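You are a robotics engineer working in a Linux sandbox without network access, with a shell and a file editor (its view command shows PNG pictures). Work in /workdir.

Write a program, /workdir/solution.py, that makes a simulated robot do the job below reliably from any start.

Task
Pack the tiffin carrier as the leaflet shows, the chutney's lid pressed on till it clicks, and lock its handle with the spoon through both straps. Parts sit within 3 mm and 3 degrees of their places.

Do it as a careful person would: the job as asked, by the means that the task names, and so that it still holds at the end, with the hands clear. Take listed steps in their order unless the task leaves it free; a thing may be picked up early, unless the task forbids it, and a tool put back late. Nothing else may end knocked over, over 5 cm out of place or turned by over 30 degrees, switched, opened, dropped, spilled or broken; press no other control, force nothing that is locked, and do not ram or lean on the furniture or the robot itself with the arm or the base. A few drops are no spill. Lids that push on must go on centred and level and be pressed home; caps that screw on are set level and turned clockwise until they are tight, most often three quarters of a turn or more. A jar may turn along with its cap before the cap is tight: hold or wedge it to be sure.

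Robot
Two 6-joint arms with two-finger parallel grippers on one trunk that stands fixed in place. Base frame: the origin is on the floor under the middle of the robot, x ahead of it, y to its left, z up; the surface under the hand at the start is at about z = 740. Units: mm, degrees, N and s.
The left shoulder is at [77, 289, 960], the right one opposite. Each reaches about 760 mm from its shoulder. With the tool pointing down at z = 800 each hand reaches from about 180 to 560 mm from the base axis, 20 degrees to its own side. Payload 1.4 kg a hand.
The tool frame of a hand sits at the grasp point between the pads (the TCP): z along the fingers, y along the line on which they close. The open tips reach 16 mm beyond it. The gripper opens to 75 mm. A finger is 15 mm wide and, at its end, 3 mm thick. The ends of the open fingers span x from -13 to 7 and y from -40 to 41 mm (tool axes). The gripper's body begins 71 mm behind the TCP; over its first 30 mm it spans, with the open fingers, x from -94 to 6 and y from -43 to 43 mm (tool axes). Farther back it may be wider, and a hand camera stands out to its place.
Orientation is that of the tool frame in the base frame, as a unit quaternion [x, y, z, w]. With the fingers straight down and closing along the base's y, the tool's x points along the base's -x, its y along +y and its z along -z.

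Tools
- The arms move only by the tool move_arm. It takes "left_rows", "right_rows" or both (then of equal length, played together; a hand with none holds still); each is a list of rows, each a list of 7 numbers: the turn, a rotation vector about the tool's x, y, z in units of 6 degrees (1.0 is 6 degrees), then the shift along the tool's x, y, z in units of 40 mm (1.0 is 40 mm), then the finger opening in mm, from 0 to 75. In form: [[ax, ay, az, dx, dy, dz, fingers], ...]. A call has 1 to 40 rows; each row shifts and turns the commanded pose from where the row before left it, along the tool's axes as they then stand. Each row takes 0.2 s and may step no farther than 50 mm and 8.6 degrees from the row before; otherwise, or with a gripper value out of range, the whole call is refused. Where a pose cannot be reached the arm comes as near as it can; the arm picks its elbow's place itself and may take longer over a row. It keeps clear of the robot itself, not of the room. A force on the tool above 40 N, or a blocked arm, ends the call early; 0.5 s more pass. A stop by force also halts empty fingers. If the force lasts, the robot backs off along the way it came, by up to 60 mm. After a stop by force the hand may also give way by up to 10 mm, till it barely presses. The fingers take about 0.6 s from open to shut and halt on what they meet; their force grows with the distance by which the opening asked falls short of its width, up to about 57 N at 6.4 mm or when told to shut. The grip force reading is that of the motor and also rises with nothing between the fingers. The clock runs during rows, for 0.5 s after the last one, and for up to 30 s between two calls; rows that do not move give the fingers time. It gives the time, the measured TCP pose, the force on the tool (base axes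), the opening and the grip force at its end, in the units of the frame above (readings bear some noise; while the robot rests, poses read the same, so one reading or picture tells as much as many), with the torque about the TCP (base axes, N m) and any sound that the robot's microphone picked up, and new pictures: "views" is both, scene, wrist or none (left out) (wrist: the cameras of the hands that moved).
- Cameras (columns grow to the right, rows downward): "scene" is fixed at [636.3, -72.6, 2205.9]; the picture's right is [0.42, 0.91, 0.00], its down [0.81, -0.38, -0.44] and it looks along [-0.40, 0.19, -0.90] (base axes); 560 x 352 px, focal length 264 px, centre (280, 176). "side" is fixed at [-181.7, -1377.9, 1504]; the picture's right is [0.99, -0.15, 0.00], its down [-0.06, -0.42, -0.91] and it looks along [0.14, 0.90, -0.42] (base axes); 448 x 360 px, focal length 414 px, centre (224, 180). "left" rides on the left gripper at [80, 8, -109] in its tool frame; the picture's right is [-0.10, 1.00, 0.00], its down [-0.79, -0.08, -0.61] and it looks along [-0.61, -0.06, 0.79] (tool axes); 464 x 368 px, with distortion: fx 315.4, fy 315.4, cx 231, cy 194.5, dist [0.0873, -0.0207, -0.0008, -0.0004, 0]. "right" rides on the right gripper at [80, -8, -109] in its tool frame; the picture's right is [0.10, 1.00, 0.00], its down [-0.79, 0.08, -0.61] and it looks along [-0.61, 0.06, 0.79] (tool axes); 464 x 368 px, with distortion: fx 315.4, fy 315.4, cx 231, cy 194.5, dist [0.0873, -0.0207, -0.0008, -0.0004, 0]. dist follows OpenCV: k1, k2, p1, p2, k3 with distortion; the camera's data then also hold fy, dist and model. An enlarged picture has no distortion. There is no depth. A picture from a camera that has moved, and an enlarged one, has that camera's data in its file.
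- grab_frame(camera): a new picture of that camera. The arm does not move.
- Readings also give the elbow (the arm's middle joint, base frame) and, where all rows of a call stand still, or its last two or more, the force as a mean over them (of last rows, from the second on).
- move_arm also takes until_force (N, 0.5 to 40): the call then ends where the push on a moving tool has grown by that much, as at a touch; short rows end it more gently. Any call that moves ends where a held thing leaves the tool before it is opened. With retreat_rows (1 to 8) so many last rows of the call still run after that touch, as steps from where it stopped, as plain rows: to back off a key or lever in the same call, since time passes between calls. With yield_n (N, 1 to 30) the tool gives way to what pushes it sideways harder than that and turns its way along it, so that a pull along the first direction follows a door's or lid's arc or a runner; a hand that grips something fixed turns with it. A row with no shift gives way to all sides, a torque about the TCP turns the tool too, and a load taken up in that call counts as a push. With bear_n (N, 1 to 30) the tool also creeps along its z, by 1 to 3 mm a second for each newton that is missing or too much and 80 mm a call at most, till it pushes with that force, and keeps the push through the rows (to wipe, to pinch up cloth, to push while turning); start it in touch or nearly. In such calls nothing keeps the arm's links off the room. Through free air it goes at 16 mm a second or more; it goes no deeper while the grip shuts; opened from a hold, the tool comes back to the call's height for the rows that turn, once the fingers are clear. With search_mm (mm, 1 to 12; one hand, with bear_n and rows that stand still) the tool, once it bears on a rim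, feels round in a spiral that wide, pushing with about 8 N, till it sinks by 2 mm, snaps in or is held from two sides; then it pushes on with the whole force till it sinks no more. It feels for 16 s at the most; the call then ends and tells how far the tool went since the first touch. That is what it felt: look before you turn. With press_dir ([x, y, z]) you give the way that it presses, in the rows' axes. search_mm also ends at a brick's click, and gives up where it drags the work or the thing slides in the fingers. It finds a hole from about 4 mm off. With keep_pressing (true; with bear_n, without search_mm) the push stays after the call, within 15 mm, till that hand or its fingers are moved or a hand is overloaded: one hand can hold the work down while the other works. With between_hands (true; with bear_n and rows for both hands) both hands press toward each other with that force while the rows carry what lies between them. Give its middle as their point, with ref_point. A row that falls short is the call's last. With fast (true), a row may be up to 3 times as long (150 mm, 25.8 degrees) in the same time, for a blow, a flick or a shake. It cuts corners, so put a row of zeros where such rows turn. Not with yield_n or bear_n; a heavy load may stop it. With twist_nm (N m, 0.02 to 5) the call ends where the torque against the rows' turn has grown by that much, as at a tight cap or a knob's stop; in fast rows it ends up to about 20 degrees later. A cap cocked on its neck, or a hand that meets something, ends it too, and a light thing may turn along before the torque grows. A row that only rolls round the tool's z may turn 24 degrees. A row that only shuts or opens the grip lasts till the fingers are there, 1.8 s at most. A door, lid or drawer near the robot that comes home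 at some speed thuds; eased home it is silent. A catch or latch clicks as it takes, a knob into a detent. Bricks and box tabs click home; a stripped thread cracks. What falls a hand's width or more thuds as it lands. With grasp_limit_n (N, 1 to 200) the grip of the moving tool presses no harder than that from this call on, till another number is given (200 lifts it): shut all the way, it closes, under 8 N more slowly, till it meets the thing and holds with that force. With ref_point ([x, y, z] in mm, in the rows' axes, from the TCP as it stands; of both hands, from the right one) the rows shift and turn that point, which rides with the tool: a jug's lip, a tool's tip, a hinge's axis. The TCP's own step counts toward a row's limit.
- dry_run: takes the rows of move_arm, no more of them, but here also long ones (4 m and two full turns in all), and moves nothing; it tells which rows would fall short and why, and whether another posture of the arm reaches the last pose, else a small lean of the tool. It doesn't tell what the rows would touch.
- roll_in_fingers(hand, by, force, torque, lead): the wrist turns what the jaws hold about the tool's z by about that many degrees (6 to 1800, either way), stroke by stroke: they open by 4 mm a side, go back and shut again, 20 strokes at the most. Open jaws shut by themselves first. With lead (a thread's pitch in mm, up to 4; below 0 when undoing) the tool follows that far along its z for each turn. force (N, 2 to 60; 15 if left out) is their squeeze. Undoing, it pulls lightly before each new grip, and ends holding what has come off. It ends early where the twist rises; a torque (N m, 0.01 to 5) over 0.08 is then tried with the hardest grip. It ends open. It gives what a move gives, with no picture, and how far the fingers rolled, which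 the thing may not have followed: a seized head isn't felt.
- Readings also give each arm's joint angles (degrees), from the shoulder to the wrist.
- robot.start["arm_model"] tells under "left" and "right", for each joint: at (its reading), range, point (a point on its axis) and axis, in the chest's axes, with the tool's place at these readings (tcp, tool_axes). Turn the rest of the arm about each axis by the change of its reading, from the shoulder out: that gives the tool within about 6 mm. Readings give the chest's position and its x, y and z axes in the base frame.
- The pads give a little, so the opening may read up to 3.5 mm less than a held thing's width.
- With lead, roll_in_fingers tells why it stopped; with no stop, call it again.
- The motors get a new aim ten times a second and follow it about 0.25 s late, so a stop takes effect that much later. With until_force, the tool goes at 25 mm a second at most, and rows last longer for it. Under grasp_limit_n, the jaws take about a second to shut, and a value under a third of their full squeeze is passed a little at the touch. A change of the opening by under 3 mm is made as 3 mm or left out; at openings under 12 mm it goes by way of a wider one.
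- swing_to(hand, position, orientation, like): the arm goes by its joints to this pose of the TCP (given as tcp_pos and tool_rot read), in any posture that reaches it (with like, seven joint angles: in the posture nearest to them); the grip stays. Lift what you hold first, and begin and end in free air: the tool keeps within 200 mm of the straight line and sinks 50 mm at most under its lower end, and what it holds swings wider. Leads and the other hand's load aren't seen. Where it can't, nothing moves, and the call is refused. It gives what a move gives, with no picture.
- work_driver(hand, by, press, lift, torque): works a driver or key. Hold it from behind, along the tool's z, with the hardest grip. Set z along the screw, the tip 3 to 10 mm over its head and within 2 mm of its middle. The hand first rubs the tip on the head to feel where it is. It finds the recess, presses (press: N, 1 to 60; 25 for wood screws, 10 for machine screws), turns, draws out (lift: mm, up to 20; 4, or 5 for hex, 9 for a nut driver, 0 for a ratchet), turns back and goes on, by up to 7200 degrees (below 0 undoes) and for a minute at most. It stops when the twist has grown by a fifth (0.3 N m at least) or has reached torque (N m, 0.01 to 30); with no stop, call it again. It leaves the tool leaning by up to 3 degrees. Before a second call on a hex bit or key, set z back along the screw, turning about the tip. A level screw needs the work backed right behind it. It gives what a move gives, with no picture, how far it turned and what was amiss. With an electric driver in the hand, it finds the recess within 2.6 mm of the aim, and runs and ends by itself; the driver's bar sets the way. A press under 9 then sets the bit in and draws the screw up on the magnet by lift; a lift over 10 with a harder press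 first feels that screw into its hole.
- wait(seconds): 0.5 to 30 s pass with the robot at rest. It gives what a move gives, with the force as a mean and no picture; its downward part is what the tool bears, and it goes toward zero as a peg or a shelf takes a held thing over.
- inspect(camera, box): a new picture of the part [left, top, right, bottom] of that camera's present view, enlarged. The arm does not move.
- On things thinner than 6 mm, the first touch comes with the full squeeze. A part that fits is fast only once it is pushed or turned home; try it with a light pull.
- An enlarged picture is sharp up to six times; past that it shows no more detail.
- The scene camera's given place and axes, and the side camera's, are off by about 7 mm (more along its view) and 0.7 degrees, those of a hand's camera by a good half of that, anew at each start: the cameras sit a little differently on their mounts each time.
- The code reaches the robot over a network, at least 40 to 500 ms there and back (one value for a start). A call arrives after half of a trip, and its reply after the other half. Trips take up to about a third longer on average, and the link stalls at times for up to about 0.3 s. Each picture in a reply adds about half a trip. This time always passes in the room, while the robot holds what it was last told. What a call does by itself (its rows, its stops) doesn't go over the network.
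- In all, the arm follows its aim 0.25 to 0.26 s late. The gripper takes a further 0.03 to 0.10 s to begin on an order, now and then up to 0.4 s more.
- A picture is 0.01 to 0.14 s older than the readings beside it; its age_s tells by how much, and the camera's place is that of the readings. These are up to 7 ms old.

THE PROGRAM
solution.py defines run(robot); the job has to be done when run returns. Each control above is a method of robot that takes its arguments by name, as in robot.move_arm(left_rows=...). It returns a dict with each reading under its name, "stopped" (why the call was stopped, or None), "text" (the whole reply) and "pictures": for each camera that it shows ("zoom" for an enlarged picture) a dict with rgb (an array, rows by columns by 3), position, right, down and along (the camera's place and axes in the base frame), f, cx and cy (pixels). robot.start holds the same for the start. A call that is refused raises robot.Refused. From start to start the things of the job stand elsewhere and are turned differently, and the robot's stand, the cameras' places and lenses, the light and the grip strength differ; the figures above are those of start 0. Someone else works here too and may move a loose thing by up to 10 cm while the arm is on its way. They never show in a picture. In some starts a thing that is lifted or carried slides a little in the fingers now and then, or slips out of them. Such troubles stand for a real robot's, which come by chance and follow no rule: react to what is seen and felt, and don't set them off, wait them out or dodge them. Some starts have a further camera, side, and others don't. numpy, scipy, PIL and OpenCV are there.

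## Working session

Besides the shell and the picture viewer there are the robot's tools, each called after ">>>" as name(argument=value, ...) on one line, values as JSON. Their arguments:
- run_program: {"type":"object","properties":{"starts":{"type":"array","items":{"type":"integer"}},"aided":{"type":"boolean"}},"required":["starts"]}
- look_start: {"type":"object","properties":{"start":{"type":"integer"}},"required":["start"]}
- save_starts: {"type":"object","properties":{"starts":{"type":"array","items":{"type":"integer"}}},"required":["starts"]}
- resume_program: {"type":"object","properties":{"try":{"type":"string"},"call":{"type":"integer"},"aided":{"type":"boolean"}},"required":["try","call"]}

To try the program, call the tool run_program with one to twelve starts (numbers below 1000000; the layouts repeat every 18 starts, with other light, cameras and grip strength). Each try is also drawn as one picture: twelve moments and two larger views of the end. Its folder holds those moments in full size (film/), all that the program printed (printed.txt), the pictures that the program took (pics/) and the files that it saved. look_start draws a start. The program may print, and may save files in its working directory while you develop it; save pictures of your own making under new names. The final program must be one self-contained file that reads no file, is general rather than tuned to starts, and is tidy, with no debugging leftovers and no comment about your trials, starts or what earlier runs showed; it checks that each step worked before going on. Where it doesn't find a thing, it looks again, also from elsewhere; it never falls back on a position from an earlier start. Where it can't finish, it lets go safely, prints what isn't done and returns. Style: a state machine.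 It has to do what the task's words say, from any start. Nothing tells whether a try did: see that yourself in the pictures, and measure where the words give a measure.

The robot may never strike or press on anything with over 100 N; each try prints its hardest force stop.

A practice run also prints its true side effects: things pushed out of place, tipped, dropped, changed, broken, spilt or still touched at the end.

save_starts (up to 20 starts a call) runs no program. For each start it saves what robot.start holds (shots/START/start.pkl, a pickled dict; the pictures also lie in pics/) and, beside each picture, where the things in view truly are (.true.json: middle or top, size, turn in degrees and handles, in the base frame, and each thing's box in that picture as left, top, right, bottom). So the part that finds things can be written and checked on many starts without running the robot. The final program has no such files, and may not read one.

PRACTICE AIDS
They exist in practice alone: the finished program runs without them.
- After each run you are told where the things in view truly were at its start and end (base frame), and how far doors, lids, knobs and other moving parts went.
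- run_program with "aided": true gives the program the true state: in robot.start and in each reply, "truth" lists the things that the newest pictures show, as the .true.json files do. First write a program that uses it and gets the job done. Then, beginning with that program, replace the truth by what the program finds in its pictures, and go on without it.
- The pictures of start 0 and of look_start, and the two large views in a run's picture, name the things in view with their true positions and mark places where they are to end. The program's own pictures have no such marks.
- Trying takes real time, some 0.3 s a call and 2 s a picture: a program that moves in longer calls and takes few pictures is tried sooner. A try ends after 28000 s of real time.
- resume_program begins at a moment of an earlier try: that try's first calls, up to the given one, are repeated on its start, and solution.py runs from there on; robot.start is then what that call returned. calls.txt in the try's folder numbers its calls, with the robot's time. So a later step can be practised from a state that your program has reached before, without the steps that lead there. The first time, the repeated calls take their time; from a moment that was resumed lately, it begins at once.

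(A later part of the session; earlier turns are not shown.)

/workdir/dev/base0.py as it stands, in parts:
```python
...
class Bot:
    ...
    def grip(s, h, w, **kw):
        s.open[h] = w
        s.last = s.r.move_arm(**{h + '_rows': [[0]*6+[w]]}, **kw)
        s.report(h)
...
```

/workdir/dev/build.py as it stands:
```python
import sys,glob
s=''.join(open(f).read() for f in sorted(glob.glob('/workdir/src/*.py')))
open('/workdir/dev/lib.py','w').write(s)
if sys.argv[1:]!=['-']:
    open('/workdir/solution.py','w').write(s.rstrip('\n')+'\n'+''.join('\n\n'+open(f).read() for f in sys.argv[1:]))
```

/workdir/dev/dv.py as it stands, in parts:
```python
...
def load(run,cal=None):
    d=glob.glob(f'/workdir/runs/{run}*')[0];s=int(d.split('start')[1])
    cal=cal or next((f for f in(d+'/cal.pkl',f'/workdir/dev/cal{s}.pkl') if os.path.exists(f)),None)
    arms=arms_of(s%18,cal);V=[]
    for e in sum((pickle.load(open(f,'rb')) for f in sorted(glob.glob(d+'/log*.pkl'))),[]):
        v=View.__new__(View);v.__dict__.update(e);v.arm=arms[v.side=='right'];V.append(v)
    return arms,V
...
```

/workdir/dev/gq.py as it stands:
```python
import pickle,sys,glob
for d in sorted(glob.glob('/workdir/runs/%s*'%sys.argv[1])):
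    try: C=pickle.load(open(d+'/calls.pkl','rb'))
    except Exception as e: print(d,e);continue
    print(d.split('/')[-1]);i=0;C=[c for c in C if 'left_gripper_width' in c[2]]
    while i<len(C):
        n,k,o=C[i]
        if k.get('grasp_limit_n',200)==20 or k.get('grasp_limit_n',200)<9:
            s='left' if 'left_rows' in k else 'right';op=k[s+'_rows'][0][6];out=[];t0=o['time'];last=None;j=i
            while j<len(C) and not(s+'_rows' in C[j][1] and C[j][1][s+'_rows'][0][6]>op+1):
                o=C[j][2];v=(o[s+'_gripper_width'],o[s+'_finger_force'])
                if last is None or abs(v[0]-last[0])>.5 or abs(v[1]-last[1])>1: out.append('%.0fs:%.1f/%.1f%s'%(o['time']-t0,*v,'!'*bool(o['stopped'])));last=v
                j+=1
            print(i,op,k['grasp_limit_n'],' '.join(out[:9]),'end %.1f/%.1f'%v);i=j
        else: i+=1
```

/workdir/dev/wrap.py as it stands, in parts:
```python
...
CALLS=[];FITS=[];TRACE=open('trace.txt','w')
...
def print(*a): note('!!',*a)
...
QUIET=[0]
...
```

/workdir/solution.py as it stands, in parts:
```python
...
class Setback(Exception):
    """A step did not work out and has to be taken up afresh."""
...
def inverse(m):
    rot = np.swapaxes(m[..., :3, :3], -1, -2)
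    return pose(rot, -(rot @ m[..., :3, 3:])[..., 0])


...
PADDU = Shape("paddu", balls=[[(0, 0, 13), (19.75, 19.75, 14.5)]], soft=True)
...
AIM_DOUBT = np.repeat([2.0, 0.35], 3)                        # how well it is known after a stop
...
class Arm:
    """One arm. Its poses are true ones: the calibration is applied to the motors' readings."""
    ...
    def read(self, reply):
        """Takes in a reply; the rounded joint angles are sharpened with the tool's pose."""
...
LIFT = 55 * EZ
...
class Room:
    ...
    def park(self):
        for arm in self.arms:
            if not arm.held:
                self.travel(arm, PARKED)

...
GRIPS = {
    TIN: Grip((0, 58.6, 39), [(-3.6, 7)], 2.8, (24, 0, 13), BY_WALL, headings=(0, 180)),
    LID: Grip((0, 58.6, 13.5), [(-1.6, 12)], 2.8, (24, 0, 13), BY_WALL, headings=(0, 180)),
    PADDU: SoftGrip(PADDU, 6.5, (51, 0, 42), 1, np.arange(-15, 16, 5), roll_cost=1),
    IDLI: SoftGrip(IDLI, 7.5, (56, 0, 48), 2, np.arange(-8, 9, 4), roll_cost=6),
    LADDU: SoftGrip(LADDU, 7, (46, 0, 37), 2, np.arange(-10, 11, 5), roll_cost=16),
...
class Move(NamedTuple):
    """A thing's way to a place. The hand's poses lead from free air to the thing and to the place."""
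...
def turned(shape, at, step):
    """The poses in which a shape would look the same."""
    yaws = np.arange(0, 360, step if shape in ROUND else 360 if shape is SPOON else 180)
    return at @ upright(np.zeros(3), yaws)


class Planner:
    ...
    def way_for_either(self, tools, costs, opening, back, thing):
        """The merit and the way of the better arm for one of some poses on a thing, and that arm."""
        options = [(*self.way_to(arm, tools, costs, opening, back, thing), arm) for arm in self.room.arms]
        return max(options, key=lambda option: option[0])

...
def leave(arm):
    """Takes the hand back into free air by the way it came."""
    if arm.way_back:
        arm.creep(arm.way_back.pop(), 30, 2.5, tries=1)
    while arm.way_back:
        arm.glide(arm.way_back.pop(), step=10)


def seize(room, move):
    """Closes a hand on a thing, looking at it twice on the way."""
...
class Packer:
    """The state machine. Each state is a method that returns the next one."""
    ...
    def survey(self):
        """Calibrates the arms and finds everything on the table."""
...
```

```bash
cd /workdir && grep -n -A22 "def close" runs/047_start57/solution.py 2>/dev/null | head -60 || true; ls runs/047_start57 | grep -v state | head; grep -n -B3 -A22 "def close" dev/src046/i_plan.py | head -70; python3 dev/gq.py 047 | grep -E "start| 20 " | cut -c1-150 | head -70
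```

```text
1442:    def close(self, arm):
1443-        arm.fingers(self.hold, self.force)
1444-
1445-    def holds(self, arm):
1446-        return self.hold + 0.8 < arm.width < self.width + 2.5
1447-
1448-
1449-class FoodGrip(Grip):
1450-    """Food is held as deep as the floor lets it, so that it may slide a little. The fingers pass a low
1451-    force limit by a few newtons, so the limit is well under what dents it."""
1452-
1453-    def __init__(self, shape, deepest, openings, rolls, roll_cost, force=2):
1454-        spots = [((z - 16) / 3.3, z) for z in np.linspace(deepest, 11, 9)]
1455-        super().__init__(shape.middle, spots, 2 * shape.radius, openings, AS_BALL, force, (0,), rolls, roll_cost, floor=-0.4)
1456-        kept = np.unique(self.grasps[:, :3, :3], axis=0, return_index=True)[1]
1457-        self.grasps, self.costs, self.depths = self.grasps[kept], self.costs[kept], self.depths[kept]
1458-
1459-
1460-class SpongyGrip(FoodGrip):
1461-    """Food that is too soft to halt the fingers is squeezed by a set amount, in steps too short to overshoot."""
1462-
1463:    def close(self, arm):
1464-        for opening in np.linspace(arm.opening, self.hold, int((arm.opening - self.hold) / 3.05) + 1)[1:]:
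1465-            arm.fingers(opening, self.force)
1466-
1467-    def holds(self, arm):
1468-        return arm.reply[arm.side + "_finger_force"] > 0.5 and arm.width < self.width
1469-
1470-
1471-BY_WALL, ACROSS, AS_BALL = (1.2, 0.3, 1.2, 0.5, 1, 0), (1, 0.2, 1, 0.5, 1.5, 0), (1.2, 0, 1.2, 0, 0, 0)
1472-GRIPS = {
1473-    TIN: Grip((0, 58.6, 39), [(-3.6, 7)], 2.8, (24, 0, 13), BY_WALL, headings=(0, 180)),
1474-    LID: Grip((0, 58.6, 13.5), [(-1.6, 12)], 2.8, (24, 0, 13), BY_WALL, headings=(0, 180)),
1475-    PADDU: SpongyGrip(PADDU, 6.5, (51, 33.5, 42), np.arange(-15, 16, 5), roll_cost=1, force=20),
1476-    IDLI: FoodGrip(IDLI, 7.5, (56, 36, 48.2), np.arange(-8, 9, 4), roll_cost=6),
1477-    LADDU: FoodGrip(LADDU, 7, (46, 24, 36.7), np.arange(-10, 11, 5), roll_cost=16),
1478-    CUP: Grip((0, 0, 20), [(-3.2, 8)], 44, (58, 34, 51), ACROSS, force=15),
1479-    CAP: Grip((0, 0, 8), [(-1.4, 12.5)], 48, (62, 38, 55), ACROSS, force=12),
1480-    HANDLE: Grip((0, 0, 38), [(-4, 6)], 18, (40, 8, 32), (1, 0.3, 1, 1.5, 1, 0.4), rolls=np.arange(-60, 61, 10), roll_cost=0.15),
1481-    SPOON: Grip((100.5, 0, 2), [(-2.5, 9), (-2, 11)], 28, (44, 18, 38), (1, 0.3, 1, 2, 2, 2),
1482-                headings=(0, 180), rolls=(-4, 0, 4), roll_cost=25, floor=-12),
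1483-}
1484-# A spoon that lies too far off to be taken by its bowl is first brought nearer by its shaft.
1485-RELAY_GRIPS = {**GRIPS, SPOON: Grip((28, 0, 1.5), [(-2, 12)], 8, (20, 0, 18), (1, 0.3, 1, 6, 2, 1), force=15,
calls.pkl
calls.txt
film
film.png
fits.pkl
log000.pkl
log001.pkl
log002.pkl
log003.pkl
log004.pkl
19-        free = transform(grasps, finger_corners(self.approach).reshape(-1, 3))[..., 2].min(1) > floor
20-        self.grasps, self.costs, self.depths = grasps[free], costs[free], z.max() - z[free]
21-
22:    def close(self, arm):
23-        arm.fingers(self.hold, self.force)
24-
25-    def holds(self, arm):
26-        return self.hold + 0.8 < arm.width < self.width + 2.5
27-
28-
29-class SoftGrip(Grip):
30-    """Food is squeezed by a set amount and in short steps, since the fingers pass both a low force limit
31-    and the end of a long step. It is held as deep as the floor lets it, so that it may slide a little."""
32-
33-    def __init__(self, shape, deepest, openings, rolls, roll_cost):
34-        spots = [((z - 16) / 3.3, z) for z in np.linspace(deepest, 11, 9)]
35-        super().__init__(shape.middle, spots, 2 * shape.radius, openings, AS_BALL, 20, (0,), rolls, roll_cost, floor=-0.4)
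36-        kept = np.unique(self.grasps[:, :3, :3], axis=0, return_index=True)[1]
37-        self.grasps, self.costs, self.depths = self.grasps[kept], self.costs[kept], self.depths[kept]
38-
39:    def close(self, arm):
40-        for opening in np.linspace(arm.opening, self.hold, int((arm.opening - self.hold) / 3.05) + 1)[1:]:
41-            arm.fingers(opening, self.force)
42-
43-    def holds(self, arm):
44-        return arm.reply[arm.side + "_finger_force"] > 0.6 and arm.width < self.width
45-
46-
47-BY_WALL, ACROSS, AS_BALL = (1.2, 0.3, 1.2, 0.5, 1, 0), (1, 0.2, 1, 0.5, 1.5, 0), (1.2, 0, 1.2, 0, 0, 0)
48-GRIPS = {
49-    TIN: Grip((0, 58.6, 39), [(-3.6, 7)], 2.8, (24, 0, 13), BY_WALL, headings=(0, 180)),
50-    LID: Grip((0, 58.6, 13.5), [(-1.6, 12)], 2.8, (24, 0, 13), BY_WALL, headings=(0, 180)),
51-    PADDU: SoftGrip(PADDU, 6.5, (51, 33.3, 42), np.arange(-15, 16, 5), roll_cost=1),
52-    IDLI: SoftGrip(IDLI, 7.5, (56, 42, 48.2), np.arange(-8, 9, 4), roll_cost=6),
53-    LADDU: SoftGrip(LADDU, 7, (46, 30.8, 37), np.arange(-10, 11, 5), roll_cost=16),
54-    CUP: Grip((0, 0, 20), [(-3.2, 8)], 44, (58, 34, 51), ACROSS, force=15),
55-    CAP: Grip((0, 0, 8), [(-1.4, 12.5)], 48, (62, 38, 55), ACROSS, force=12),
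56-    HANDLE: Grip((0, 0, 38), [(-4, 6)], 18, (40, 8, 32), (1, 0.3, 1, 1.5, 1, 0.4), rolls=np.arange(-60, 61, 10), roll_cost=0.15),
57-    SPOON: Grip((100.5, 0, 2), [(-2.5, 9), (-2, 11)], 28, (44, 18, 38), (1, 0.3, 1, 2, 2, 2),
58-                headings=(0, 180), rolls=(-4, 0, 4), roll_cost=25, floor=-12),
59-}
60-# A spoon that lies too far off to be taken by its bowl is first brought nearer by its shaft.
61-RELAY_GRIPS = {**GRIPS, SPOON: Grip((28, 0, 1.5), [(-2, 12)], 8, (20, 0, 18), (1, 0.3, 1, 6, 2, 1), force=15,
047_start57
121 47.5 20 0s:47.0/0.0 2s:43.9/0.0 4s:41.0/0.0 5s:36.2/2.3! 9s:33.8/4.3 41s:41.8/0.1 end 41.8/0.0
154 47.5 20 0s:47.0/0.1 2s:43.9/0.1 4s:41.0/0.0 6s:35.5/1.7 6s:32.9/3.3! 8s:32.9/4.5 42s:32.9/3.3 46s:41.9/0.1 end 41.9/0.1
200 47.5 20 0s:47.9/0.8 2s:43.7/0.0 4s:40.9/0.0 5s:36.9/0.1! 8s:32.9/3.1! 29s:32.9/4.7 32s:32.9/3.3 49s:41.9/0.1 end 41.9/0.0
239 37.75 20 0s:39.1/0.0 2s:33.7/3.3! end 33.7/2.7
264 37.75 20 0s:37.6/0.1 2s:33.5/2.5! end 33.5/3.0
296 47.5 20 0s:47.0/0.0 2s:43.9/0.1 4s:41.0/0.0 6s:35.6/1.8 7s:33.1/3.4! 41s:42.1/0.1 end 42.1/0.0
331 47.5 20 0s:47.0/0.0 2s:43.9/0.0 4s:41.0/0.1 5s:38.0/0.1 7s:33.7/3.0! 39s:33.7/1.9 52s:33.7/3.1 64s:41.8/0.1 end 41.8/0.2
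375 47.5 20 0s:47.0/0.0 2s:43.9/0.1 4s:41.0/0.1 6s:35.6/1.0 7s:33.5/3.9! 72s:42.5/0.1 end 42.5/0.0
047_start58
124 47.5 20 0s:47.6/0.1 2s:43.9/0.0 4s:40.8/0.0 6s:37.1/1.1! 10s:33.7/4.2 59s:41.8/0.1 end 41.8/0.0
170 37.75 20 0s:36.4/1.8 1s:33.3/5.8! end 33.3/5.1
201 47.5 20 0s:46.9/0.0 2s:43.9/0.0 4s:41.1/0.1 6s:37.1/1.2 7s:33.7/3.3 28s:33.7/2.2 37s:33.7/3.5 47s:33.7/2.3 56s:33.7/3.6 end 41.8/0.0
251 47.5 20 0s:46.9/0.0 2s:43.9/0.1 4s:41.1/0.1 6s:37.4/1.2 8s:34.3/4.4 38s:42.2/0.1 end 42.2/0.1
292 47.5 20 0s:47.9/0.0 2s:43.9/0.0 4s:40.8/0.0 5s:37.1/0.9! 9s:34.0/4.6 65s:41.8/0.1 end 41.8/0.1
331 47.5 20 0s:47.9/0.1 2s:43.9/0.1 4s:41.1/0.1 6s:37.1/0.8 7s:34.0/4.0 27s:33.7/5.3 70s:42.5/0.1 end 42.5/0.0
047_start60
108 47.5 20 0s:47.0/0.1 2s:44.0/0.1 4s:40.9/0.2 6s:38.1/0.0 8s:33.6/3.3! 63s:41.7/0.0 end 41.7/0.0
156 47.5 20 0s:47.0/0.1 2s:44.0/0.0 4s:40.9/0.0 6s:36.1/2.3 8s:33.9/4.8 48s:42.0/0.2 end 42.0/0.1
191 47.5 20 0s:47.6/0.1 2s:43.7/0.0 4s:40.6/0.1 6s:37.0/2.0! 10s:33.9/5.1 63s:33.9/4.0 71s:33.9/5.3 80s:42.0/0.1 end 42.0/0.1
236 37.75 20 0s:38.9/0.1 2s:33.3/3.6! end 33.3/3.8
257 47.5 20 0s:47.0/0.0 2s:44.0/0.0 4s:40.9/0.0 6s:35.8/2.3 8s:33.6/4.7! 73s:41.7/0.1 end 41.7/0.1
047_start61
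110 47.5 20 0s:46.9/0.1 2s:44.0/0.0 3s:41.0/0.0 5s:36.0/2.2! 8s:33.7/3.7 44s:41.7/0.0 end 41.7/0.1
146 47.5 20 0s:47.8/0.0 2s:43.7/0.0 3s:40.6/0.0 4s:36.9/1.2! 7s:34.2/3.7 39s:42.2/0.1 end 42.2/0.1
186 47.5 20 0s:46.9/0.0 2s:44.0/0.1 3s:41.0/0.1 5s:35.5/1.9 6s:33.3/4.7! 46s:42.3/0.0 end 42.3/0.0
223 47.5 20 0s:46.9/0.1 2s:44.0/0.0 3s:41.0/0.0 5s:36.0/2.3 6s:33.7/4.7! 67s:41.7/0.0 end 41.7/0.1
047_start63
116 47.5 20 0s:47.0/0.0 2s:44.0/0.0 3s:41.0/0.1 5s:37.1/0.3 6s:33.5/3.6! 56s:42.4/0.0 end 42.4/0.0
167 47.5 20 0s:47.0/0.1 2s:44.0/0.0 3s:41.0/0.0 5s:37.2/1.6 6s:33.7/4.4! 39s:41.7/0.1 end 41.7/0.0
205 47.5 20 0s:47.7/0.0 2s:43.7/0.1 3s:40.7/0.0 4s:37.0/1.7! 7s:33.5/0.1! 9s:33.7/1.2 47s:41.6/0.0 end 41.7/0.0
290 47.5 20 0s:47.7/0.1 2s:43.8/0.1 3s:40.7/0.1 5s:37.0/0.4 7s:34.2/0.4! 8s:33.7/2.0 64s:33.7/3.1 72s:33.7/2.0 81s:41.7/0.0 end 41.7/0.0
334 47.5 20 0s:47.7/0.0 2s:43.7/0.0 3s:40.7/0.0 5s:36.7/0.0 6s:33.5/0.6 115s:33.5/1.7 118s:33.5/0.5 end 33.5/0.3
047_start64
115 47.5 20 0s:47.5/0.1 2s:43.7/0.0 3s:40.7/0.1 5s:36.9/1.6! 8s:33.4/5.0! 53s:42.2/0.0 end 42.2/0.1
158 37.75 20 0s:39.1/0.0 1s:33.4/3.9! end 33.4/3.9
184 47.5 20 0s:47.1/0.1 2s:44.1/0.0 3s:41.0/0.0 4s:36.5/2.2! 8s:34.2/5.0 42s:42.2/0.0 end 42.2/0.2
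226 47.5 20 0s:47.1/0.1 2s:44.1/0.1 3s:41.0/0.0 5s:35.7/2.7 6s:33.4/4.4! 62s:41.4/0.0 end 41.4/0.0
270 47.5 20 0s:47.1/0.1 2s:44.1/0.0 3s:41.0/0.0 5s:35.7/1.6 7s:33.8/4.7! 65s:41.8/0.1 end 41.8/0.1
047_start65
131 47.5 20 0s:47.7/0.1 2s:43.7/0.0 3s:40.6/0.1 5s:36.9/1.0! 7s:33.2/4.6! 50s:42.2/0.1 end 42.2/0.0
177 37.75 20 0s:37.5/0.3 2s:33.2/4.2! end 33.2/4.6
198 47.5 20 0s:47.1/0.1 2s:44.0/0.1 3s:40.0/0.0 5s:37.2/0.4 6s:34.1/2.7 43s:41.9/0.1 end 41.9/0.1
238 47.5 20 0s:47.1/0.1 2s:44.0/0.1 3s:40.9/0.0 5s:35.3/1.5 6s:33.2/3.9 34s:42.2/0.0 end 42.2/0.1
270 47.5 20 0s:47.1/0.0 2s:44.0/0.1 3s:40.9/0.0 4s:35.3/1.3! 6s:32.9/4.3! 53s:42.2/0.0 end 42.2/0.1
311 37.75 20 0s:36.3/1.9 2s:33.8/3.9 end 33.8/3.5
335 37.75 20 0s:37.8/0.0 1s:33.5/2.5! end 33.5/2.7
360 37.75 20 0s:37.5/0.1 1s:33.2/3.2! end 33.2/3.9
387 47.5 20 0s:47.1/0.1 2s:44.0/0.0 3s:40.9/0.1 5s:38.1/0.2 7s:33.2/0.0! 16s:42.2/0.1 end 42.2/0.0
418 47.5 20 0s:47.1/0.0 2s:44.0/0.0 3s:40.9/0.0 5s:36.9/0.0 6s:33.5/2.4! 68s:41.5/0.0 end 41.5/0.1
466 37.75 20 0s:37.5/4.4 2s:33.8/3.4 end 33.8/3.9
512 37.75 20 0s:37.5/0.1 1s:33.2/3.1! end 33.2/3.0
562 37.75 20 0s:37.8/0.0 1s:33.5/2.8! end 33.5/2.5
594 37.75 20 0s:39.1/0.0 1s:32.9/3.3! end 32.9/2.6
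047_start66
113 47.5 20 0s:47.9/0.0 2s:43.9/0.0 3s:41.1/0.0 5s:37.1/1.4 6s:34.3/3.9 46s:42.2/0.0 end 42.2/0.1
158 47.5 20 0s:47.6/0.1 2s:43.5/0.0 3s:40.5/0.0 5s:36.7/1.6! 8s:33.7/4.9 23s:33.7/3.7 41s:41.8/0.0 end 41.8/0.0
197 47.5 20 0s:46.9/0.0 2s:43.9/0.1 3s:40.1/0.0 5s:37.1/1.1 7s:33.7/5.0! 63s:42.5/0.2 end 42.5/0.1
243 47.5 20 0s:46.9/0.0 2s:43.9/0.1 3s:41.1/0.0 5s:37.1/0.6 7s:33.7/4.2! 57s:41.5/0.1 end 41.5/0.1
280 37.75 20 0s:36.0/2.2 2s:33.7/4.0 end 33.7/4.4
047_start67
126 47.5 20 0s:48.0/0.0 2s:44.0/0.0 4s:40.9/0.1 5s:37.2/1.3 7s:34.1/3.7 33s:34.1/4.8 36s:42.2/0.1 end 42.2/0.0
160 47.5 20 0s:47.1/0.0 2s:44.0/0.0 4s:40.9/0.0 6s:37.2/1.6 7s:33.5/1.4! 54s:42.5/0.0 end 42.5/0.0
256 37.75 20 0s:39.1/0.0 2s:33.5/0.9 end 33.5/0.3
047_start68
114 47.5 20 0s:47.0/0.1 2s:43.9/0.2 3s:41.0/0.0 5s:37.2/0.8 6s:33.6/5.3! 46s:41.5/0.0 end 41.5/0.0
154 37.75 20 0s:37.7/1.3 2s:33.6/5.0! end 33.6/4.7
183 47.5 20 0s:47.5/0.0 2s:43.4/0.1 3s:40.6/0.0 5s:36.7/1.6! 8s:33.4/4.9! 81s:42.5/0.0 end 42.5/0.0
232 37.75 20 0s:36.5/1.4 2s:34.3/3.9 end 34.3/3.8
254 47.5 20 0s:47.0/0.1 2s:43.9/0.1 3s:40.1/0.0 5s:37.2/1.3 7s:33.6/4.5! 47s:41.5/0.0 end 41.5/0.1
```

```bash
cd /workdir && for s in 71 75 76 78 79 81 82 83 85 86 88; do echo -n "$s: "; grep "fingers . (0, 2) " runs/051_start$s/trace.txt | awk '{printf "%s/%s ",$6,$7}'; echo; done; grep -h "the held" runs/051*/trace.txt | cut -c1-120; cat > dev/x3.py <<'E'
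def run(robot):
    p=Packer(robot);QUIET[0]=1;p.survey();QUIET[0]=0
    f=open('grip.txt','w')
    s=next(i for i,s in enumerate((0,1,2,4,5,9)) if pickle.load(open(f'/workdir/shots/{s}/start.pkl','rb'))['left_tcp_pos']==robot.start['left_tcp_pos'])
    steps=[(42,39,36),(43,35.5),(40,36.5)][s%3]
    old=Arm.fingers
    def go(arm,op,lim):
        n=len(CALLS);old(arm,op,lim)
        return '%.1f/%.1f%s'%(arm.width,arm.reply[arm.side+'_finger_force'],'!'*(len(CALLS)-n-1))
    def fingers(arm,op,lim=200):
        if (op,lim)!=(0,1): return old(arm,op,lim)
        f.write('# %s\n'%(steps,))
        for k in range(45):
            out=[go(arm,t,200) for t in steps][-1:]+[go(arm,0,1)]
            o=robot.move_arm(**{arm.side+'_rows':[[0,0,0,0,0,.002*(-1)**i,0] for i in range(10)]});arm.read(o)
            f.write(' '.join(out)+' %.1f/%.1f%s\n'%(arm.width,o[arm.side+'_finger_force'],'!'*bool(o['stopped'])));f.flush()
            if arm.width<20: break
        arm.doubt[:6,:6]+=np.diag(AIM_DOUBT**2);raise Setback('done')
    Arm.fingers=fingers
    for t in [t for t in p.room.things if t.shape is PADDU]:
        g=GRIPS[t.shape];tools=turned(t.shape,t.pose,20)@g.grasps[:,None]
        _,way,arm=p.planner.way_for_either(tools,g.costs[:,None],g.approach,LIFT,t)
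        if not way: continue
        with suppress(Setback): seize(p.room,Move(arm,t,g,g.approach,inverse(t.pose)@way[-1],way,way,0))
        arm.fingers(g.approach)
        with suppress(Setback): leave(arm);p.room.park()
E
python3 dev/build.py dev/util.py dev/x3.py dev/wrap.py && python3 -m py_compile solution.py
```

```text
71: 43.8/5.2 42.3/3.1 44.4/2.8 43.8/3.7 31.5/2.3 31.5/5.3 
75: 43.6/2.2 43.6/3.3 43.8/2.0 31.8/5.4 31.4/3.0 
76: 43.6/3.7 41.6/5.4 42.8/5.0 41.6/5.3 43.2/2.5 43.2/1.4 41.2/6.4 31.2/6.3 32.0/4.4 
78: 43.7/0.8 43.2/2.0 42.8/7.0 42.5/2.8 42.8/5.1 33.3/1.5 31.3/2.9 31.9/3.9 31.5/3.1 
79: 43.9/4.6 44.3/1.7 43.9/4.5 43.2/5.9 31.7/3.3 31.7/5.0 31.7/4.9 
81: 43.8/4.3 44.1/2.1 43.5/2.2 31.6/3.9 31.6/3.8 31.0/5.2 
82: 43.2/5.4 43.7/4.1 43.2/4.2 31.7/4.2 31.9/5.7 31.2/2.3 31.2/6.1 
83: 43.8/3.8 43.2/6.4 44.2/2.5 42.4/1.8 31.8/6.0 33.8/4.9 30.8/4.5 31.9/5.3 
85: 43.5/3.3 43.2/4.7 43.9/1.5 43.9/4.2 42.8/4.1 31.6/5.5 31.6/6.0 31.3/4.0 
86: 43.5/1.1 43.7/3.9 44.4/4.1 43.7/3.5 31.3/5.9 31.7/4.6 
88: 43.0/5.3 42.9/7.3 41.2/6.9 43.1/5.7 31.5/6.4 31.6/4.1 32.9/2.1 31.2/3.5 
543 !! move_arm stopped in row 3 (left hand): the held thing left the tool; the commanded pose is now the measured one [
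543 !! Setback: the left arm was stopped: stopped in row 3 (left hand): the held thing left the tool; the commanded pose
545 !! move_arm stopped in row 3 (left hand): the held thing left the tool; the commanded pose is now the measured one [
545 !! Setback: the left arm was stopped: stopped in row 3 (left hand): the held thing left the tool; the commanded pose
993 !! move_arm stopped in row 4 (left hand): the held thing left the tool; the commanded pose is now the measured one [
993 !! Setback: the left arm was stopped: stopped in row 4 (left hand): the held thing left the tool; the commanded pose
352 !! move_arm stopped in row 3 (right hand): the held thing left the tool; the commanded pose is now the measured one 
352 !! Setback: the right arm was stopped: stopped in row 3 (right hand): the held thing left the tool; the commanded po
144 !! move_arm stopped in row 6 (left hand): the held thing left the tool; the commanded pose is now the measured one [
144 !! Setback: the left arm was stopped: stopped in row 6 (left hand): the held thing left the tool; the commanded pose
114 !! move_arm stopped in row 5 (left hand): the held thing left the tool; the commanded pose is now the measured one [
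114 !! Setback: the left arm was stopped: stopped in row 5 (left hand): the held thing left the tool; the commanded pose
879 !! move_arm stopped in row 15 (left hand): the held thing left the tool; the commanded pose is now the measured one 
879 !! Setback: the left arm was stopped: stopped in row 15 (left hand): the held thing left the tool; the commanded pos
```

>>> run_program(starts=[0,1,2,4,5,9])

```text
start 0: the program ran to its end; ended at 1729 s after 925 calls; force stops 0; side effects: tf paddu0 broken; tf paddu1 broken; picture: runs/052_start0/film.png
truly, at the start (base frame, mm): carrier frame middle [400.0, 45.0, 824.0], turned -77.0 degrees; tiffin tin middle [242.0, 222.0, 763.0], turned 77.0 degrees; tiffin tin middle [258.0, 403.0, 763.0], turned 105.0 degrees; tiffin tin middle [424.0, 420.0, 763.0], turned 96.0 degrees; shallow tiffin lid middle [396.0, 254.0, 748.0], turned 90.0 degrees; fried paddu dumpling middle [223.0, -103.0, 757.0], turned -90.0 degrees; fried paddu dumpling middle [301.0, -208.0, 757.0], turned -8.0 degrees; fried paddu dumpling middle [393.0, -349.0, 753.0], turned -135.0 degrees; fried paddu dumpling middle [550.0, -273.0, 753.0], turned 15.0 degrees; small idli middle [297.0, -79.0, 754.0], turned 14.0 degrees; small idli middle [204.0, -273.0, 754.0], turned 3.0 degrees; small idli middle [391.0, -93.0, 754.0], turned -115.0 degrees; boondi laddu middle [376.0, -195.0, 759.0], turned 169.0 degrees; boondi laddu middle [503.0, -190.0, 755.0], turned 53.0 degrees; chutney cup middle [225.0, 79.0, 754.0], turned 62.0 degrees; carrier handle middle [558.0, 207.0, 763.0], turned 84.0 degrees
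truly, at the end (base frame, mm): carrier frame middle [400.0, 45.0, 824.0], turned -77.0 degrees; tiffin tin middle [242.0, 222.0, 763.0], turned 77.0 degrees; tiffin tin middle [258.0, 403.0, 763.0], turned 105.0 degrees; tiffin tin middle [424.0, 420.0, 763.0], turned 96.0 degrees; shallow tiffin lid middle [396.0, 254.0, 748.0], turned 90.0 degrees; fried paddu dumpling middle [221.0, -102.0, 757.0], turned -99.0 degrees; fried paddu dumpling middle [299.0, -208.0, 757.0], turned -9.0 degrees; fried paddu dumpling middle [394.0, -350.0, 753.0], turned -142.0 degrees; fried paddu dumpling middle [554.0, -273.0, 753.0], turned -3.0 degrees; small idli middle [297.0, -79.0, 754.0], turned 14.0 degrees; small idli middle [204.0, -273.0, 754.0], turned 3.0 degrees; small idli middle [391.0, -93.0, 754.0], turned -115.0 degrees; boondi laddu middle [376.0, -195.0, 759.0], turned 169.0 degrees; boondi laddu middle [503.0, -190.0, 755.0], turned 53.0 degrees; chutney cup middle [225.0, 79.0, 754.0], turned 62.0 degrees; carrier handle middle [558.0, 207.0, 763.0], turned 84.0 degrees

start 1: the program ran to its end; ended at 1808 s after 978 calls; force stops 0; side effects: tf paddu0 broken; picture: runs/052_start1/film.png
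truly, at the start (base frame, mm): carrier frame middle [403.0, 57.0, 824.0], turned -94.0 degrees; tiffin tin middle [276.0, 221.0, 763.0], turned 93.0 degrees; tiffin tin middle [285.0, 391.0, 763.0], turned 83.0 degrees; tiffin tin middle [464.0, 420.0, 763.0], turned -94.0 degrees; shallow tiffin lid middle [511.0, 246.0, 748.0], turned 90.0 degrees; fried paddu dumpling middle [330.0, -106.0, 757.0], turned -128.0 degrees; fried paddu dumpling middle [401.0, -85.0, 757.0], turned -98.0 degrees; fried paddu dumpling middle [279.0, -180.0, 757.0], turned 64.0 degrees; fried paddu dumpling middle [436.0, -346.0, 753.0], turned 21.0 degrees; small idli middle [624.0, -321.0, 750.0], turned 172.0 degrees; small idli middle [359.0, -193.0, 754.0], turned 93.0 degrees; small idli middle [565.0, 130.0, 750.0], turned -108.0 degrees; boondi laddu middle [429.0, -176.0, 759.0], turned 173.0 degrees; boondi laddu middle [304.0, -257.0, 759.0], turned -161.0 degrees; chutney cup middle [236.0, 73.0, 754.0], turned 94.0 degrees; carrier handle middle [644.0, 377.0, 763.0], turned -108.0 degrees
truly, at the end (base frame, mm): carrier frame middle [403.0, 57.0, 824.0], turned -94.0 degrees; tiffin tin middle [276.0, 221.0, 763.0], turned 93.0 degrees; tiffin tin middle [285.0, 391.0, 763.0], turned 83.0 degrees; tiffin tin middle [464.0, 420.0, 763.0], turned -94.0 degrees; shallow tiffin lid middle [511.0, 246.0, 748.0], turned 90.0 degrees; fried paddu dumpling middle [330.0, -106.0, 757.0], turned -128.0 degrees; fried paddu dumpling middle [403.0, -84.0, 757.0], turned -95.0 degrees; fried paddu dumpling middle [278.0, -181.0, 757.0], turned 64.0 degrees; fried paddu dumpling middle [436.0, -347.0, 753.0], turned 22.0 degrees; small idli middle [624.0, -321.0, 750.0],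 turned 172.0 degrees; small idli middle [359.0, -193.0, 754.0], turned 93.0 degrees; small idli middle [565.0, 130.0, 750.0], turned -108.0 degrees; boondi laddu middle [429.0, -175.0, 759.0], turned 173.0 degrees; boondi laddu middle [304.0, -257.0, 759.0], turned -161.0 degrees; chutney cup middle [236.0, 73.0, 754.0], turned 94.0 degrees; carrier handle middle [644.0, 377.0, 763.0], turned -108.0 degrees

start 2: the program ran to its end; ended at 1377 s after 705 calls; force stops 0; side effects: tf paddu2 broken; picture: runs/052_start2/film.png
truly, at the start (base frame, mm): carrier frame middle [418.0, -36.0, 824.0], turned -81.0 degrees; tiffin tin middle [267.0, 91.0, 763.0], turned 89.0 degrees; tiffin tin middle [321.0, 259.0, 763.0], turned 89.0 degrees; tiffin tin middle [479.0, 343.0, 763.0], turned 102.0 degrees; shallow tiffin lid middle [467.0, 123.0, 748.0], turned 90.0 degrees; fried paddu dumpling middle [272.0, -202.0, 757.0], turned -85.0 degrees; fried paddu dumpling middle [334.0, -188.0, 757.0], turned 9.0 degrees; fried paddu dumpling middle [318.0, -378.0, 757.0], turned -56.0 degrees; fried paddu dumpling middle [554.0, -146.0, 753.0], turned 88.0 degrees; small idli middle [648.0, -335.0, 750.0], turned -122.0 degrees; small idli middle [340.0, -290.0, 754.0], turned -105.0 degrees; small idli middle [467.0, -180.0, 754.0], turned 172.0 degrees; boondi laddu middle [432.0, -282.0, 759.0], turned 174.0 degrees; boondi laddu middle [421.0, -410.0, 759.0], turned 68.0 degrees; chutney cup middle [299.0, -95.0, 754.0], turned 76.0 degrees; carrier handle middle [575.0, 168.0, 763.0], turned -93.0 degrees
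truly, at the end (base frame, mm): carrier frame middle [418.0, -36.0, 824.0], turned -81.0 degrees; tiffin tin middle [267.0, 91.0, 763.0], turned 89.0 degrees; tiffin tin middle [321.0, 259.0, 763.0], turned 89.0 degrees; tiffin tin middle [479.0, 343.0, 763.0], turned 102.0 degrees; shallow tiffin lid middle [467.0, 123.0, 748.0], turned 90.0 degrees; fried paddu dumpling middle [272.0, -201.0, 757.0], turned -80.0 degrees; fried paddu dumpling middle [336.0, -189.0, 757.0], turned 16.0 degrees; fried paddu dumpling middle [317.0, -377.0, 757.0], turned -49.0 degrees; fried paddu dumpling middle [627.0, -95.0, 753.0], turned 76.0 degrees; small idli middle [648.0, -335.0, 750.0], turned -122.0 degrees; small idli middle [340.0, -290.0, 754.0], turned -105.0 degrees; small idli middle [467.0, -180.0, 754.0], turned 172.0 degrees; boondi laddu middle [432.0, -282.0, 759.0], turned 174.0 degrees; boondi laddu middle [421.0, -410.0, 759.0], turned 68.0 degrees; chutney cup middle [299.0, -95.0, 754.0], turned 76.0 degrees; carrier handle middle [575.0, 168.0, 763.0], turned -93.0 degrees

start 4: the program ran to its end; ended at 2112 s after 1156 calls; force stops 0; side effects: tf paddu0 broken; tf paddu2 broken; picture: runs/052_start4/film.png
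truly, at the start (base frame, mm): carrier frame middle [466.0, 66.0, 824.0], turned -92.0 degrees; tiffin tin middle [351.0, 227.0, 763.0], turned 95.0 degrees; tiffin tin middle [341.0, 396.0, 763.0], turned 100.0 degrees; tiffin tin middle [508.0, 407.0, 763.0], turned 79.0 degrees; shallow tiffin lid middle [521.0, 228.0, 748.0], turned 96.0 degrees; fried paddu dumpling middle [340.0, -53.0, 755.0], turned -58.0 degrees; fried paddu dumpling middle [508.0, -262.0, 757.0], turned 59.0 degrees; fried paddu dumpling middle [328.0, -300.0, 757.0], turned -14.0 degrees; fried paddu dumpling middle [412.0, -64.0, 757.0], turned 44.0 degrees; small idli middle [423.0, -252.0, 754.0], turned 85.0 degrees; small idli middle [401.0, -320.0, 754.0], turned -83.0 degrees; small idli middle [487.0, -110.0, 754.0], turned 138.0 degrees; boondi laddu middle [489.0, -190.0, 759.0], turned 175.0 degrees; boondi laddu middle [598.0, -298.0, 755.0], turned 101.0 degrees; chutney cup middle [637.0, 7.0, 754.0], turned 81.0 degrees; carrier handle middle [646.0, 257.0, 763.0], turned 83.0 degrees
truly, at the end (base frame, mm): carrier frame middle [466.0, 66.0, 824.0], turned -92.0 degrees; tiffin tin middle [351.0, 227.0, 763.0], turned 95.0 degrees; tiffin tin middle [341.0, 396.0, 763.0], turned 100.0 degrees; tiffin tin middle [508.0, 407.0, 763.0], turned 79.0 degrees; shallow tiffin lid middle [521.0, 228.0, 748.0], turned 96.0 degrees; fried paddu dumpling middle [341.0, -53.0, 755.0], turned -61.0 degrees; fried paddu dumpling middle [509.0, -263.0, 757.0], turned 63.0 degrees; fried paddu dumpling middle [327.0, -299.0, 757.0], turned -21.0 degrees; fried paddu dumpling middle [413.0, -64.0, 757.0], turned 41.0 degrees; small idli middle [423.0, -252.0, 754.0], turned 85.0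 degrees; small idli middle [401.0, -320.0, 754.0], turned -83.0 degrees; small idli middle [487.0, -110.0, 754.0], turned 138.0 degrees; boondi laddu middle [489.0, -190.0, 759.0], turned 175.0 degrees; boondi laddu middle [598.0, -298.0, 755.0], turned 101.0 degrees; chutney cup middle [637.0, 7.0, 754.0], turned 81.0 degrees; carrier handle middle [646.0, 257.0, 763.0], turned 83.0 degrees

start 5: the program ran to its end; ended at 2116 s after 919 calls; force stops 0; side effects: tf paddu0 broken; tf paddu2 broken; tf paddu3 broken; picture: runs/052_start5/film.png
truly, at the start (base frame, mm): carrier frame middle [441.0, -73.0, 824.0], turned -77.0 degrees; tiffin tin middle [278.0, 93.0, 763.0], turned 92.0 degrees; tiffin tin middle [300.0, 290.0, 763.0], turned 92.0 degrees; tiffin tin middle [633.0, 309.0, 763.0], turned -92.0 degrees; shallow tiffin lid middle [454.0, 159.0, 748.0], turned 82.0 degrees; fried paddu dumpling middle [305.0, -185.0, 757.0], turned 57.0 degrees; fried paddu dumpling middle [303.0, -422.0, 757.0], turned 45.0 degrees; fried paddu dumpling middle [373.0, -446.0, 753.0], turned 80.0 degrees; fried paddu dumpling middle [579.0, -5.0, 753.0], turned 32.0 degrees; small idli middle [373.0, -300.0, 754.0], turned 63.0 degrees; small idli middle [508.0, -357.0, 753.0], turned -83.0 degrees; small idli middle [374.0, -224.0, 754.0], turned 160.0 degrees; boondi laddu middle [668.0, -337.0, 755.0], turned -45.0 degrees; boondi laddu middle [569.0, -402.0, 755.0], turned 21.0 degrees; chutney cup middle [293.0, -17.0, 754.0], turned 103.0 degrees; carrier handle middle [577.0, 136.0, 763.0], turned -107.0 degrees
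truly, at the end (base frame, mm): carrier frame middle [441.0, -73.0, 824.0], turned -77.0 degrees; tiffin tin middle [278.0, 93.0, 763.0], turned 92.0 degrees; tiffin tin middle [300.0, 290.0, 763.0], turned 92.0 degrees; tiffin tin middle [633.0, 309.0, 763.0], turned -92.0 degrees; shallow tiffin lid middle [454.0, 159.0, 748.0], turned 82.0 degrees; fried paddu dumpling middle [306.0, -184.0, 757.0], turned 61.0 degrees; fried paddu dumpling middle [305.0, -421.0, 757.0], turned 43.0 degrees; fried paddu dumpling middle [375.0, -447.0, 753.0], turned 87.0 degrees; fried paddu dumpling middle [579.0, -6.0, 753.0], turned 30.0 degrees; small idli middle [373.0, -299.0, 754.0], turned 63.0 degrees; small idli middle [511.0, -356.0, 753.0], turned -86.0 degrees; small idli middle [374.0, -223.0, 754.0], turned 160.0 degrees; boondi laddu middle [668.0, -337.0, 755.0], turned -45.0 degrees; boondi laddu middle [569.0, -402.0, 755.0], turned 21.0 degrees; chutney cup middle [293.0, -17.0, 754.0], turned 103.0 degrees; carrier handle middle [577.0, 136.0, 763.0], turned -107.0 degrees

start 9: the program ran to its end; ended at 1527 s after 725 calls; force stops 0; side effects: tf paddu2 broken; tf paddu3 broken; picture: runs/052_start9/film.png
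truly, at the start (base frame, mm): carrier frame middle [498.0, -6.0, 824.0], turned 88.0 degrees; tiffin tin middle [286.0, 159.0, 763.0], turned 90.0 degrees; tiffin tin middle [271.0, 311.0, 763.0], turned 88.0 degrees; tiffin tin middle [443.0, 345.0, 763.0], turned 65.0 degrees; shallow tiffin lid middle [454.0, 155.0, 748.0], turned 83.0 degrees; fried paddu dumpling middle [475.0, -271.0, 757.0], turned 145.0 degrees; fried paddu dumpling middle [360.0, -336.0, 757.0], turned -145.0 degrees; fried paddu dumpling middle [282.0, -378.0, 755.0], turned 160.0 degrees; fried paddu dumpling middle [337.0, -115.0, 757.0], turned -172.0 degrees; small idli middle [351.0, -239.0, 754.0], turned 60.0 degrees; small idli middle [653.0, -350.0, 750.0], turned 77.0 degrees; small idli middle [365.0, -24.0, 750.0], turned 62.0 degrees; boondi laddu middle [632.0, -282.0, 755.0], turned 87.0 degrees; boondi laddu middle [427.0, -366.0, 759.0], turned 78.0 degrees; chutney cup middle [274.0, 55.0, 754.0], turned -175.0 degrees; carrier handle middle [563.0, 220.0, 763.0], turned -90.0 degrees
truly, at the end (base frame, mm): carrier frame middle [498.0, -6.0, 824.0], turned 88.0 degrees; tiffin tin middle [286.0, 159.0, 763.0], turned 90.0 degrees; tiffin tin middle [271.0, 311.0, 763.0], turned 88.0 degrees; tiffin tin middle [443.0, 345.0, 763.0], turned 65.0 degrees; shallow tiffin lid middle [454.0, 155.0, 748.0], turned 83.0 degrees; fried paddu dumpling middle [475.0, -270.0, 757.0], turned 144.0 degrees; fried paddu dumpling middle [318.0, -298.0, 757.0], turned -135.0 degrees; fried paddu dumpling middle [283.0, -377.0, 755.0], turned 152.0 degrees; fried paddu dumpling middle [338.0, -116.0, 757.0], turned -175.0 degrees; small idli middle [351.0, -239.0, 754.0], turned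 60.0 degrees; small idli middle [653.0, -350.0, 750.0], turned 77.0 degrees; small idli middle [365.0, -24.0, 750.0], turned 62.0 degrees; boondi laddu middle [632.0, -282.0, 755.0], turned 87.0 degrees; boondi laddu middle [427.0, -366.0, 759.0], turned 78.0 degrees; chutney cup middle [274.0, 55.0, 754.0], turned -175.0 degrees; carrier handle middle [563.0, 220.0, 763.0], turned -90.0 degrees
```

```bash
cd /workdir && cat > dev/gq5.py <<'E'
import glob,re,numpy as np,sys
np.set_printoptions(linewidth=220,precision=1,suppress=True)
for d in sorted(glob.glob('/workdir/runs/%s_*'%sys.argv[1])):
    for blk in open(d+'/grip.txt').read().split('# ')[1:]:
        L=blk.strip().split('\n')
        v=np.array([re.findall(r'([\d.]+)/([\d.]+)',l) for l in L[1:]],float)
        w0=v[:,0,0]+v[:,0,1]/.9
        print(d[-1],L[0],len(v),'pos w',np.percentile(v[:,0,0],[0,50,100]),'F',np.percentile(v[:,0,1],[0,50,100]),'| end w',np.percentile(v[:,-1,0],[0,10,50,100]),'Fmax',v[:,1:,1].max(),'w0',w0[:len(w0)//5*5].reshape(5,-1).mean(1),'!',blk.count('!'))
E
python3 dev/gq5.py 052; head -24 runs/052_start0/grip.txt | tr '\n' '|'
```

```text
0 (42, 39, 36) 9 pos w [35.5 36.  37.3] F [0.  0.4 1.1] | end w [ 0.  24.3 35.6 36.2] Fmax 5.3 w0 [36.8 36.9 36.8 37.3 37.4] ! 0
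0 (42, 39, 36) 45 pos w [34.7 35.8 37.1] F [0.  0.7 3.7] | end w [30.4 31.3 34.7 36.2] Fmax 8.1 w0 [38.6 36.9 36.8 36.9 36.5] ! 12
0 (42, 39, 36) 45 pos w [34.4 34.4 36.4] F [0.3 2.2 4.2] | end w [34.4 34.4 34.4 36.4] Fmax 4.6 w0 [37.4 37.  36.8 37.  36.9] ! 21
0 (42, 39, 36) 45 pos w [35.6 36.2 37.3] F [0.  0.1 8.2] | end w [29.7 31.2 33.5 36.2] Fmax 20.6 w0 [38.  36.9 36.5 36.1 36. ] ! 1
1 (43, 35.5) 45 pos w [34.1 35.6 35.6] F [0.6 1.5 3.4] | end w [34.1 34.1 35.6 35.6] Fmax 3.4 w0 [37.2 37.1 37.1 37.2 36.9] ! 31
1 (43, 35.5) 45 pos w [33.8 33.8 36.6] F [0.4 2.3 3.3] | end w [32.5 33.8 33.8 36. ] Fmax 4.0 w0 [38.7 36.8 36.3 36.4 36.4] ! 15
1 (43, 35.5) 45 pos w [33.8 33.8 36. ] F [0.8 2.3 2.9] | end w [33.8 33.8 33.8 35.6] Fmax 3.1 w0 [36.5 36.4 36.6 36.3 36.5] ! 17
1 (43, 35.5) 45 pos w [33.8 35.3 36. ] F [0.2 1.7 3.5] | end w [33.8 33.8 35.3 36. ] Fmax 4.2 w0 [37.5 36.9 36.8 36.8 36.9] ! 34
2 (40, 36.5) 45 pos w [35.  36.5 37.6] F [0.  0.1 2.4] | end w [30.  31.7 33.8 36.5] Fmax 9.4 w0 [37.5 36.9 36.7 36.7 36.6] ! 2
2 (40, 36.5) 45 pos w [35.3 36.5 36.9] F [0.  0.2 3. ] | end w [29.3 31.  33.1 36.5] Fmax 7.1 w0 [38.2 36.9 37.  36.7 36.8] ! 9
2 (40, 36.5) 45 pos w [35.3 36.5 36.9] F [0.  0.3 2.6] | end w [28.9 31.3 33.1 36.5] Fmax 11.6 w0 [37.5 37.2 37.  36.8 36.9] ! 1
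4 (42, 39, 36) 45 pos w [35.3 35.7 36. ] F [1.5 2.2 2.6] | end w [35.3 35.3 35.7 36. ] Fmax 3.0 w0 [38.2 38.3 38.1 37.9 38. ] ! 45
4 (42, 39, 36) 45 pos w [34.6 36.  36.4] F [0.  0.1 2.7] | end w [29.  30.1 32.9 36. ] Fmax 5.4 w0 [37.1 36.1 36.1 36.1 36.1] ! 6
4 (42, 39, 36) 45 pos w [34.3 36.  37.1] F [0.  1.8 3.3] | end w [31.1 33.2 36.  36. ] Fmax 5.4 w0 [38.  38.3 38.3 37.  36.7] ! 24
4 (42, 39, 36) 45 pos w [34.3 36.  36.8] F [0.  1.3 2.8] | end w [30.4 30.9 35.  36.4] Fmax 5.9 w0 [38.2 37.6 37.7 36.4 36.3] ! 22
5 (43, 35.5) 45 pos w [35.2 35.7 36.4] F [0.  0.9 1.8] | end w [30.3 33.6 35.5 36. ] Fmax 21.8 w0 [36.5 36.6 36.6 36.7 36.8] ! 3
5 (43, 35.5) 45 pos w [34.  35.4 35.9] F [0.  1.7 3.4] | end w [28.2 30.9 34.  35.9] Fmax 6.4 w0 [37.7 37.8 37.  35.9 35.5] ! 21
5 (43, 35.5) 45 pos w [34.2 35.5 35.9] F [0.  0.1 3.5] | end w [25.5 28.1 29.5 35.7] Fmax 6.6 w0 [37.1 35.6 35.6 35.5 35.6] ! 7
5 (43, 35.5) 45 pos w [34.9 35.5 36.4] F [0.  0.1 3.4] | end w [27.4 30.8 32.7 35.9] Fmax 7.9 w0 [37.3 35.9 35.6 35.9 35.6] ! 4
9 (40, 36.5) 45 pos w [35.  36.3 37. ] F [0.  0.1 2.2] | end w [29.2 33.  34.  36.6] Fmax 6.4 w0 [37.7 37.6 36.6 36.6 36.6] ! 14
9 (40, 36.5) 45 pos w [35.  36.3 37.5] F [0.  1.1 2.3] | end w [32.2 34.8 35.2 37. ] Fmax 3.6 w0 [37.2 37.3 37.2 37.4 37.5] ! 10
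9 (40, 36.5) 45 pos w [35.2 36.6 37. ] F [0.  0.1 2. ] | end w [27.8 28.5 29.9 36.6] Fmax 15.5 w0 [37.4 36.7 36.3 36.6 36.6] ! 7
# (42, 39, 36)|35.6/1.1 35.6/1.5 35.6/1.2|35.8/1.0 35.8/1.2 35.8/1.0|36.0/0.7 36.0/1.3 36.0/0.7|36.2/1.0 36.2/0.4 36.2/0.4|37.3/0.1 32.9/3.2 32.9/2.9|36.2/0.4 36.2/0.5 36.2/0.0|36.2/0.1 30.4/5.3 30.4/5.1|35.5/0.0 32.8/1.2 32.8/0.8|35.6/0.0 0.0/0.0 0.0/0.1|# (42, 39, 36)|35.5/3.0! 35.5/2.8 35.5/3.6|34.9/3.7 34.9/3.5 34.9/2.9|35.5/2.8! 35.5/2.9 35.5/2.9|35.6/2.5! 35.6/2.7 35.6/2.9|35.3/3.2 35.3/3.2 35.3/3.0|34.7/3.2 34.7/3.5 34.7/2.9|35.5/2.6! 35.5/1.9 35.5/3.1|35.6/2.4! 35.6/2.5 35.6/2.3|35.3/3.1 35.3/2.7 35.3/3.1|35.8/1.0! 35.8/1.5 35.8/1.1|36.2/0.6! 36.2/1.0 36.2/0.9|35.6/0.6! 35.6/0.9 35.6/0.6|35.8/0.7! 35.8/1.0 35.8/0.7|
```

```bash
cd /workdir && cat > dev/gq6.py <<'E'
import glob,re,numpy as np,sys
V=[]
for d in sorted(glob.glob('/workdir/runs/%s_*'%sys.argv[1])):
    for blk in open(d+'/grip.txt').read().split('# ')[1:]:
        L=blk.strip().split('\n')
        V.append(np.array([re.findall(r'([\d.]+)/([\d.]+)',l) for l in L[1:]],float))
v=np.vstack(V)
for lo,hi in zip([0,.15,.25,.35,.45,.65,.85,1.25,2],[.15,.25,.35,.45,.65,.85,1.25,2,99]):
    m=(v[:,0,1]>=lo)&(v[:,0,1]<hi);d=v[m,0,0]-v[m,2,0]
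    print(lo,m.sum(),(d>.7).sum(),v[m][d>.7].reshape(-1,6)[:4].tolist() if lo>.4 else '')
E
python3 dev/gq6.py 052; sed -n 47,62p runs/052_start1/grip.txt | tr '\n' '|'; echo; sed -n 118,128p runs/052_start4/grip.txt | tr '\n' '|'
```

```text
0 291 288 
0.15 31 28 
0.25 21 17 
0.35 25 17 
0.45 51 33 [[36.4, 0.6, 32.8, 3.7, 32.8, 4.0], [36.2, 0.6, 32.6, 3.6, 32.6, 3.7], [35.8, 0.5, 31.5, 4.8, 31.5, 5.4], [35.8, 0.5, 31.7, 4.4, 31.7, 3.8]]
0.65 50 18 [[37.1, 0.7, 30.2, 8.1, 31.1, 5.5], [35.8, 0.7, 33.7, 2.5, 33.7, 2.0], [35.8, 0.8, 31.7, 4.8, 31.7, 4.4], [35.8, 0.7, 31.1, 5.3, 31.1, 5.2]]
0.85 97 5 [[36.2, 0.9, 31.9, 4.4, 31.9, 4.3], [36.0, 1.2, 31.9, 4.6, 31.9, 4.2], [36.0, 1.1, 31.9, 4.8, 31.9, 4.4], [35.2, 0.9, 31.8, 3.4, 31.8, 2.7]]
1.25 129 2 [[36.0, 1.4, 32.0, 5.0, 32.0, 4.0], [35.6, 1.3, 31.1, 5.1, 31.1, 4.9]]
2 259 1 [[37.1, 8.2, 30.8, 4.5, 31.3, 6.1]]
# (43, 35.5)|36.0/2.1 36.0/2.7 36.0/2.9|35.6/3.3! 35.6/2.4 35.6/2.9|36.0/2.9 36.0/2.9 36.0/2.5|35.6/2.5! 35.6/3.2 35.6/2.8|36.0/2.9 36.0/2.5 36.0/2.3|35.6/2.4! 35.6/2.7 35.6/3.0|36.0/2.3 36.0/2.6 36.0/2.8|35.0/3.3! 35.0/3.2 35.0/3.5|35.6/2.9! 35.6/3.3 35.6/2.9|35.6/0.9! 35.6/1.3 35.6/1.7|35.6/1.5 35.6/1.3 35.6/0.6|33.8/2.8! 33.8/2.5 33.8/2.5|34.1/2.4! 34.1/2.3 34.1/2.4|35.3/1.3! 35.3/1.4 35.3/1.2|35.3/1.3! 35.3/1.6 35.3/0.7|
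36.0/2.4! 36.0/1.6 36.0/2.0|35.7/2.7! 35.7/1.8 35.7/2.3|36.0/1.8! 36.0/1.9 36.0/2.0|36.0/0.7! 36.0/0.8 36.0/0.1|36.0/0.3 36.0/0.8 36.0/0.6|37.1/0.3 30.8/5.4 31.1/5.4|37.1/0.6 35.3/1.1 35.3/1.5|34.3/2.1 34.3/2.0 34.3/1.5|37.1/0.2 33.6/2.3 33.6/2.3|35.7/1.0! 35.7/0.4 35.7/0.6|36.0/1.1! 36.0/0.8 36.0/0.6|
```

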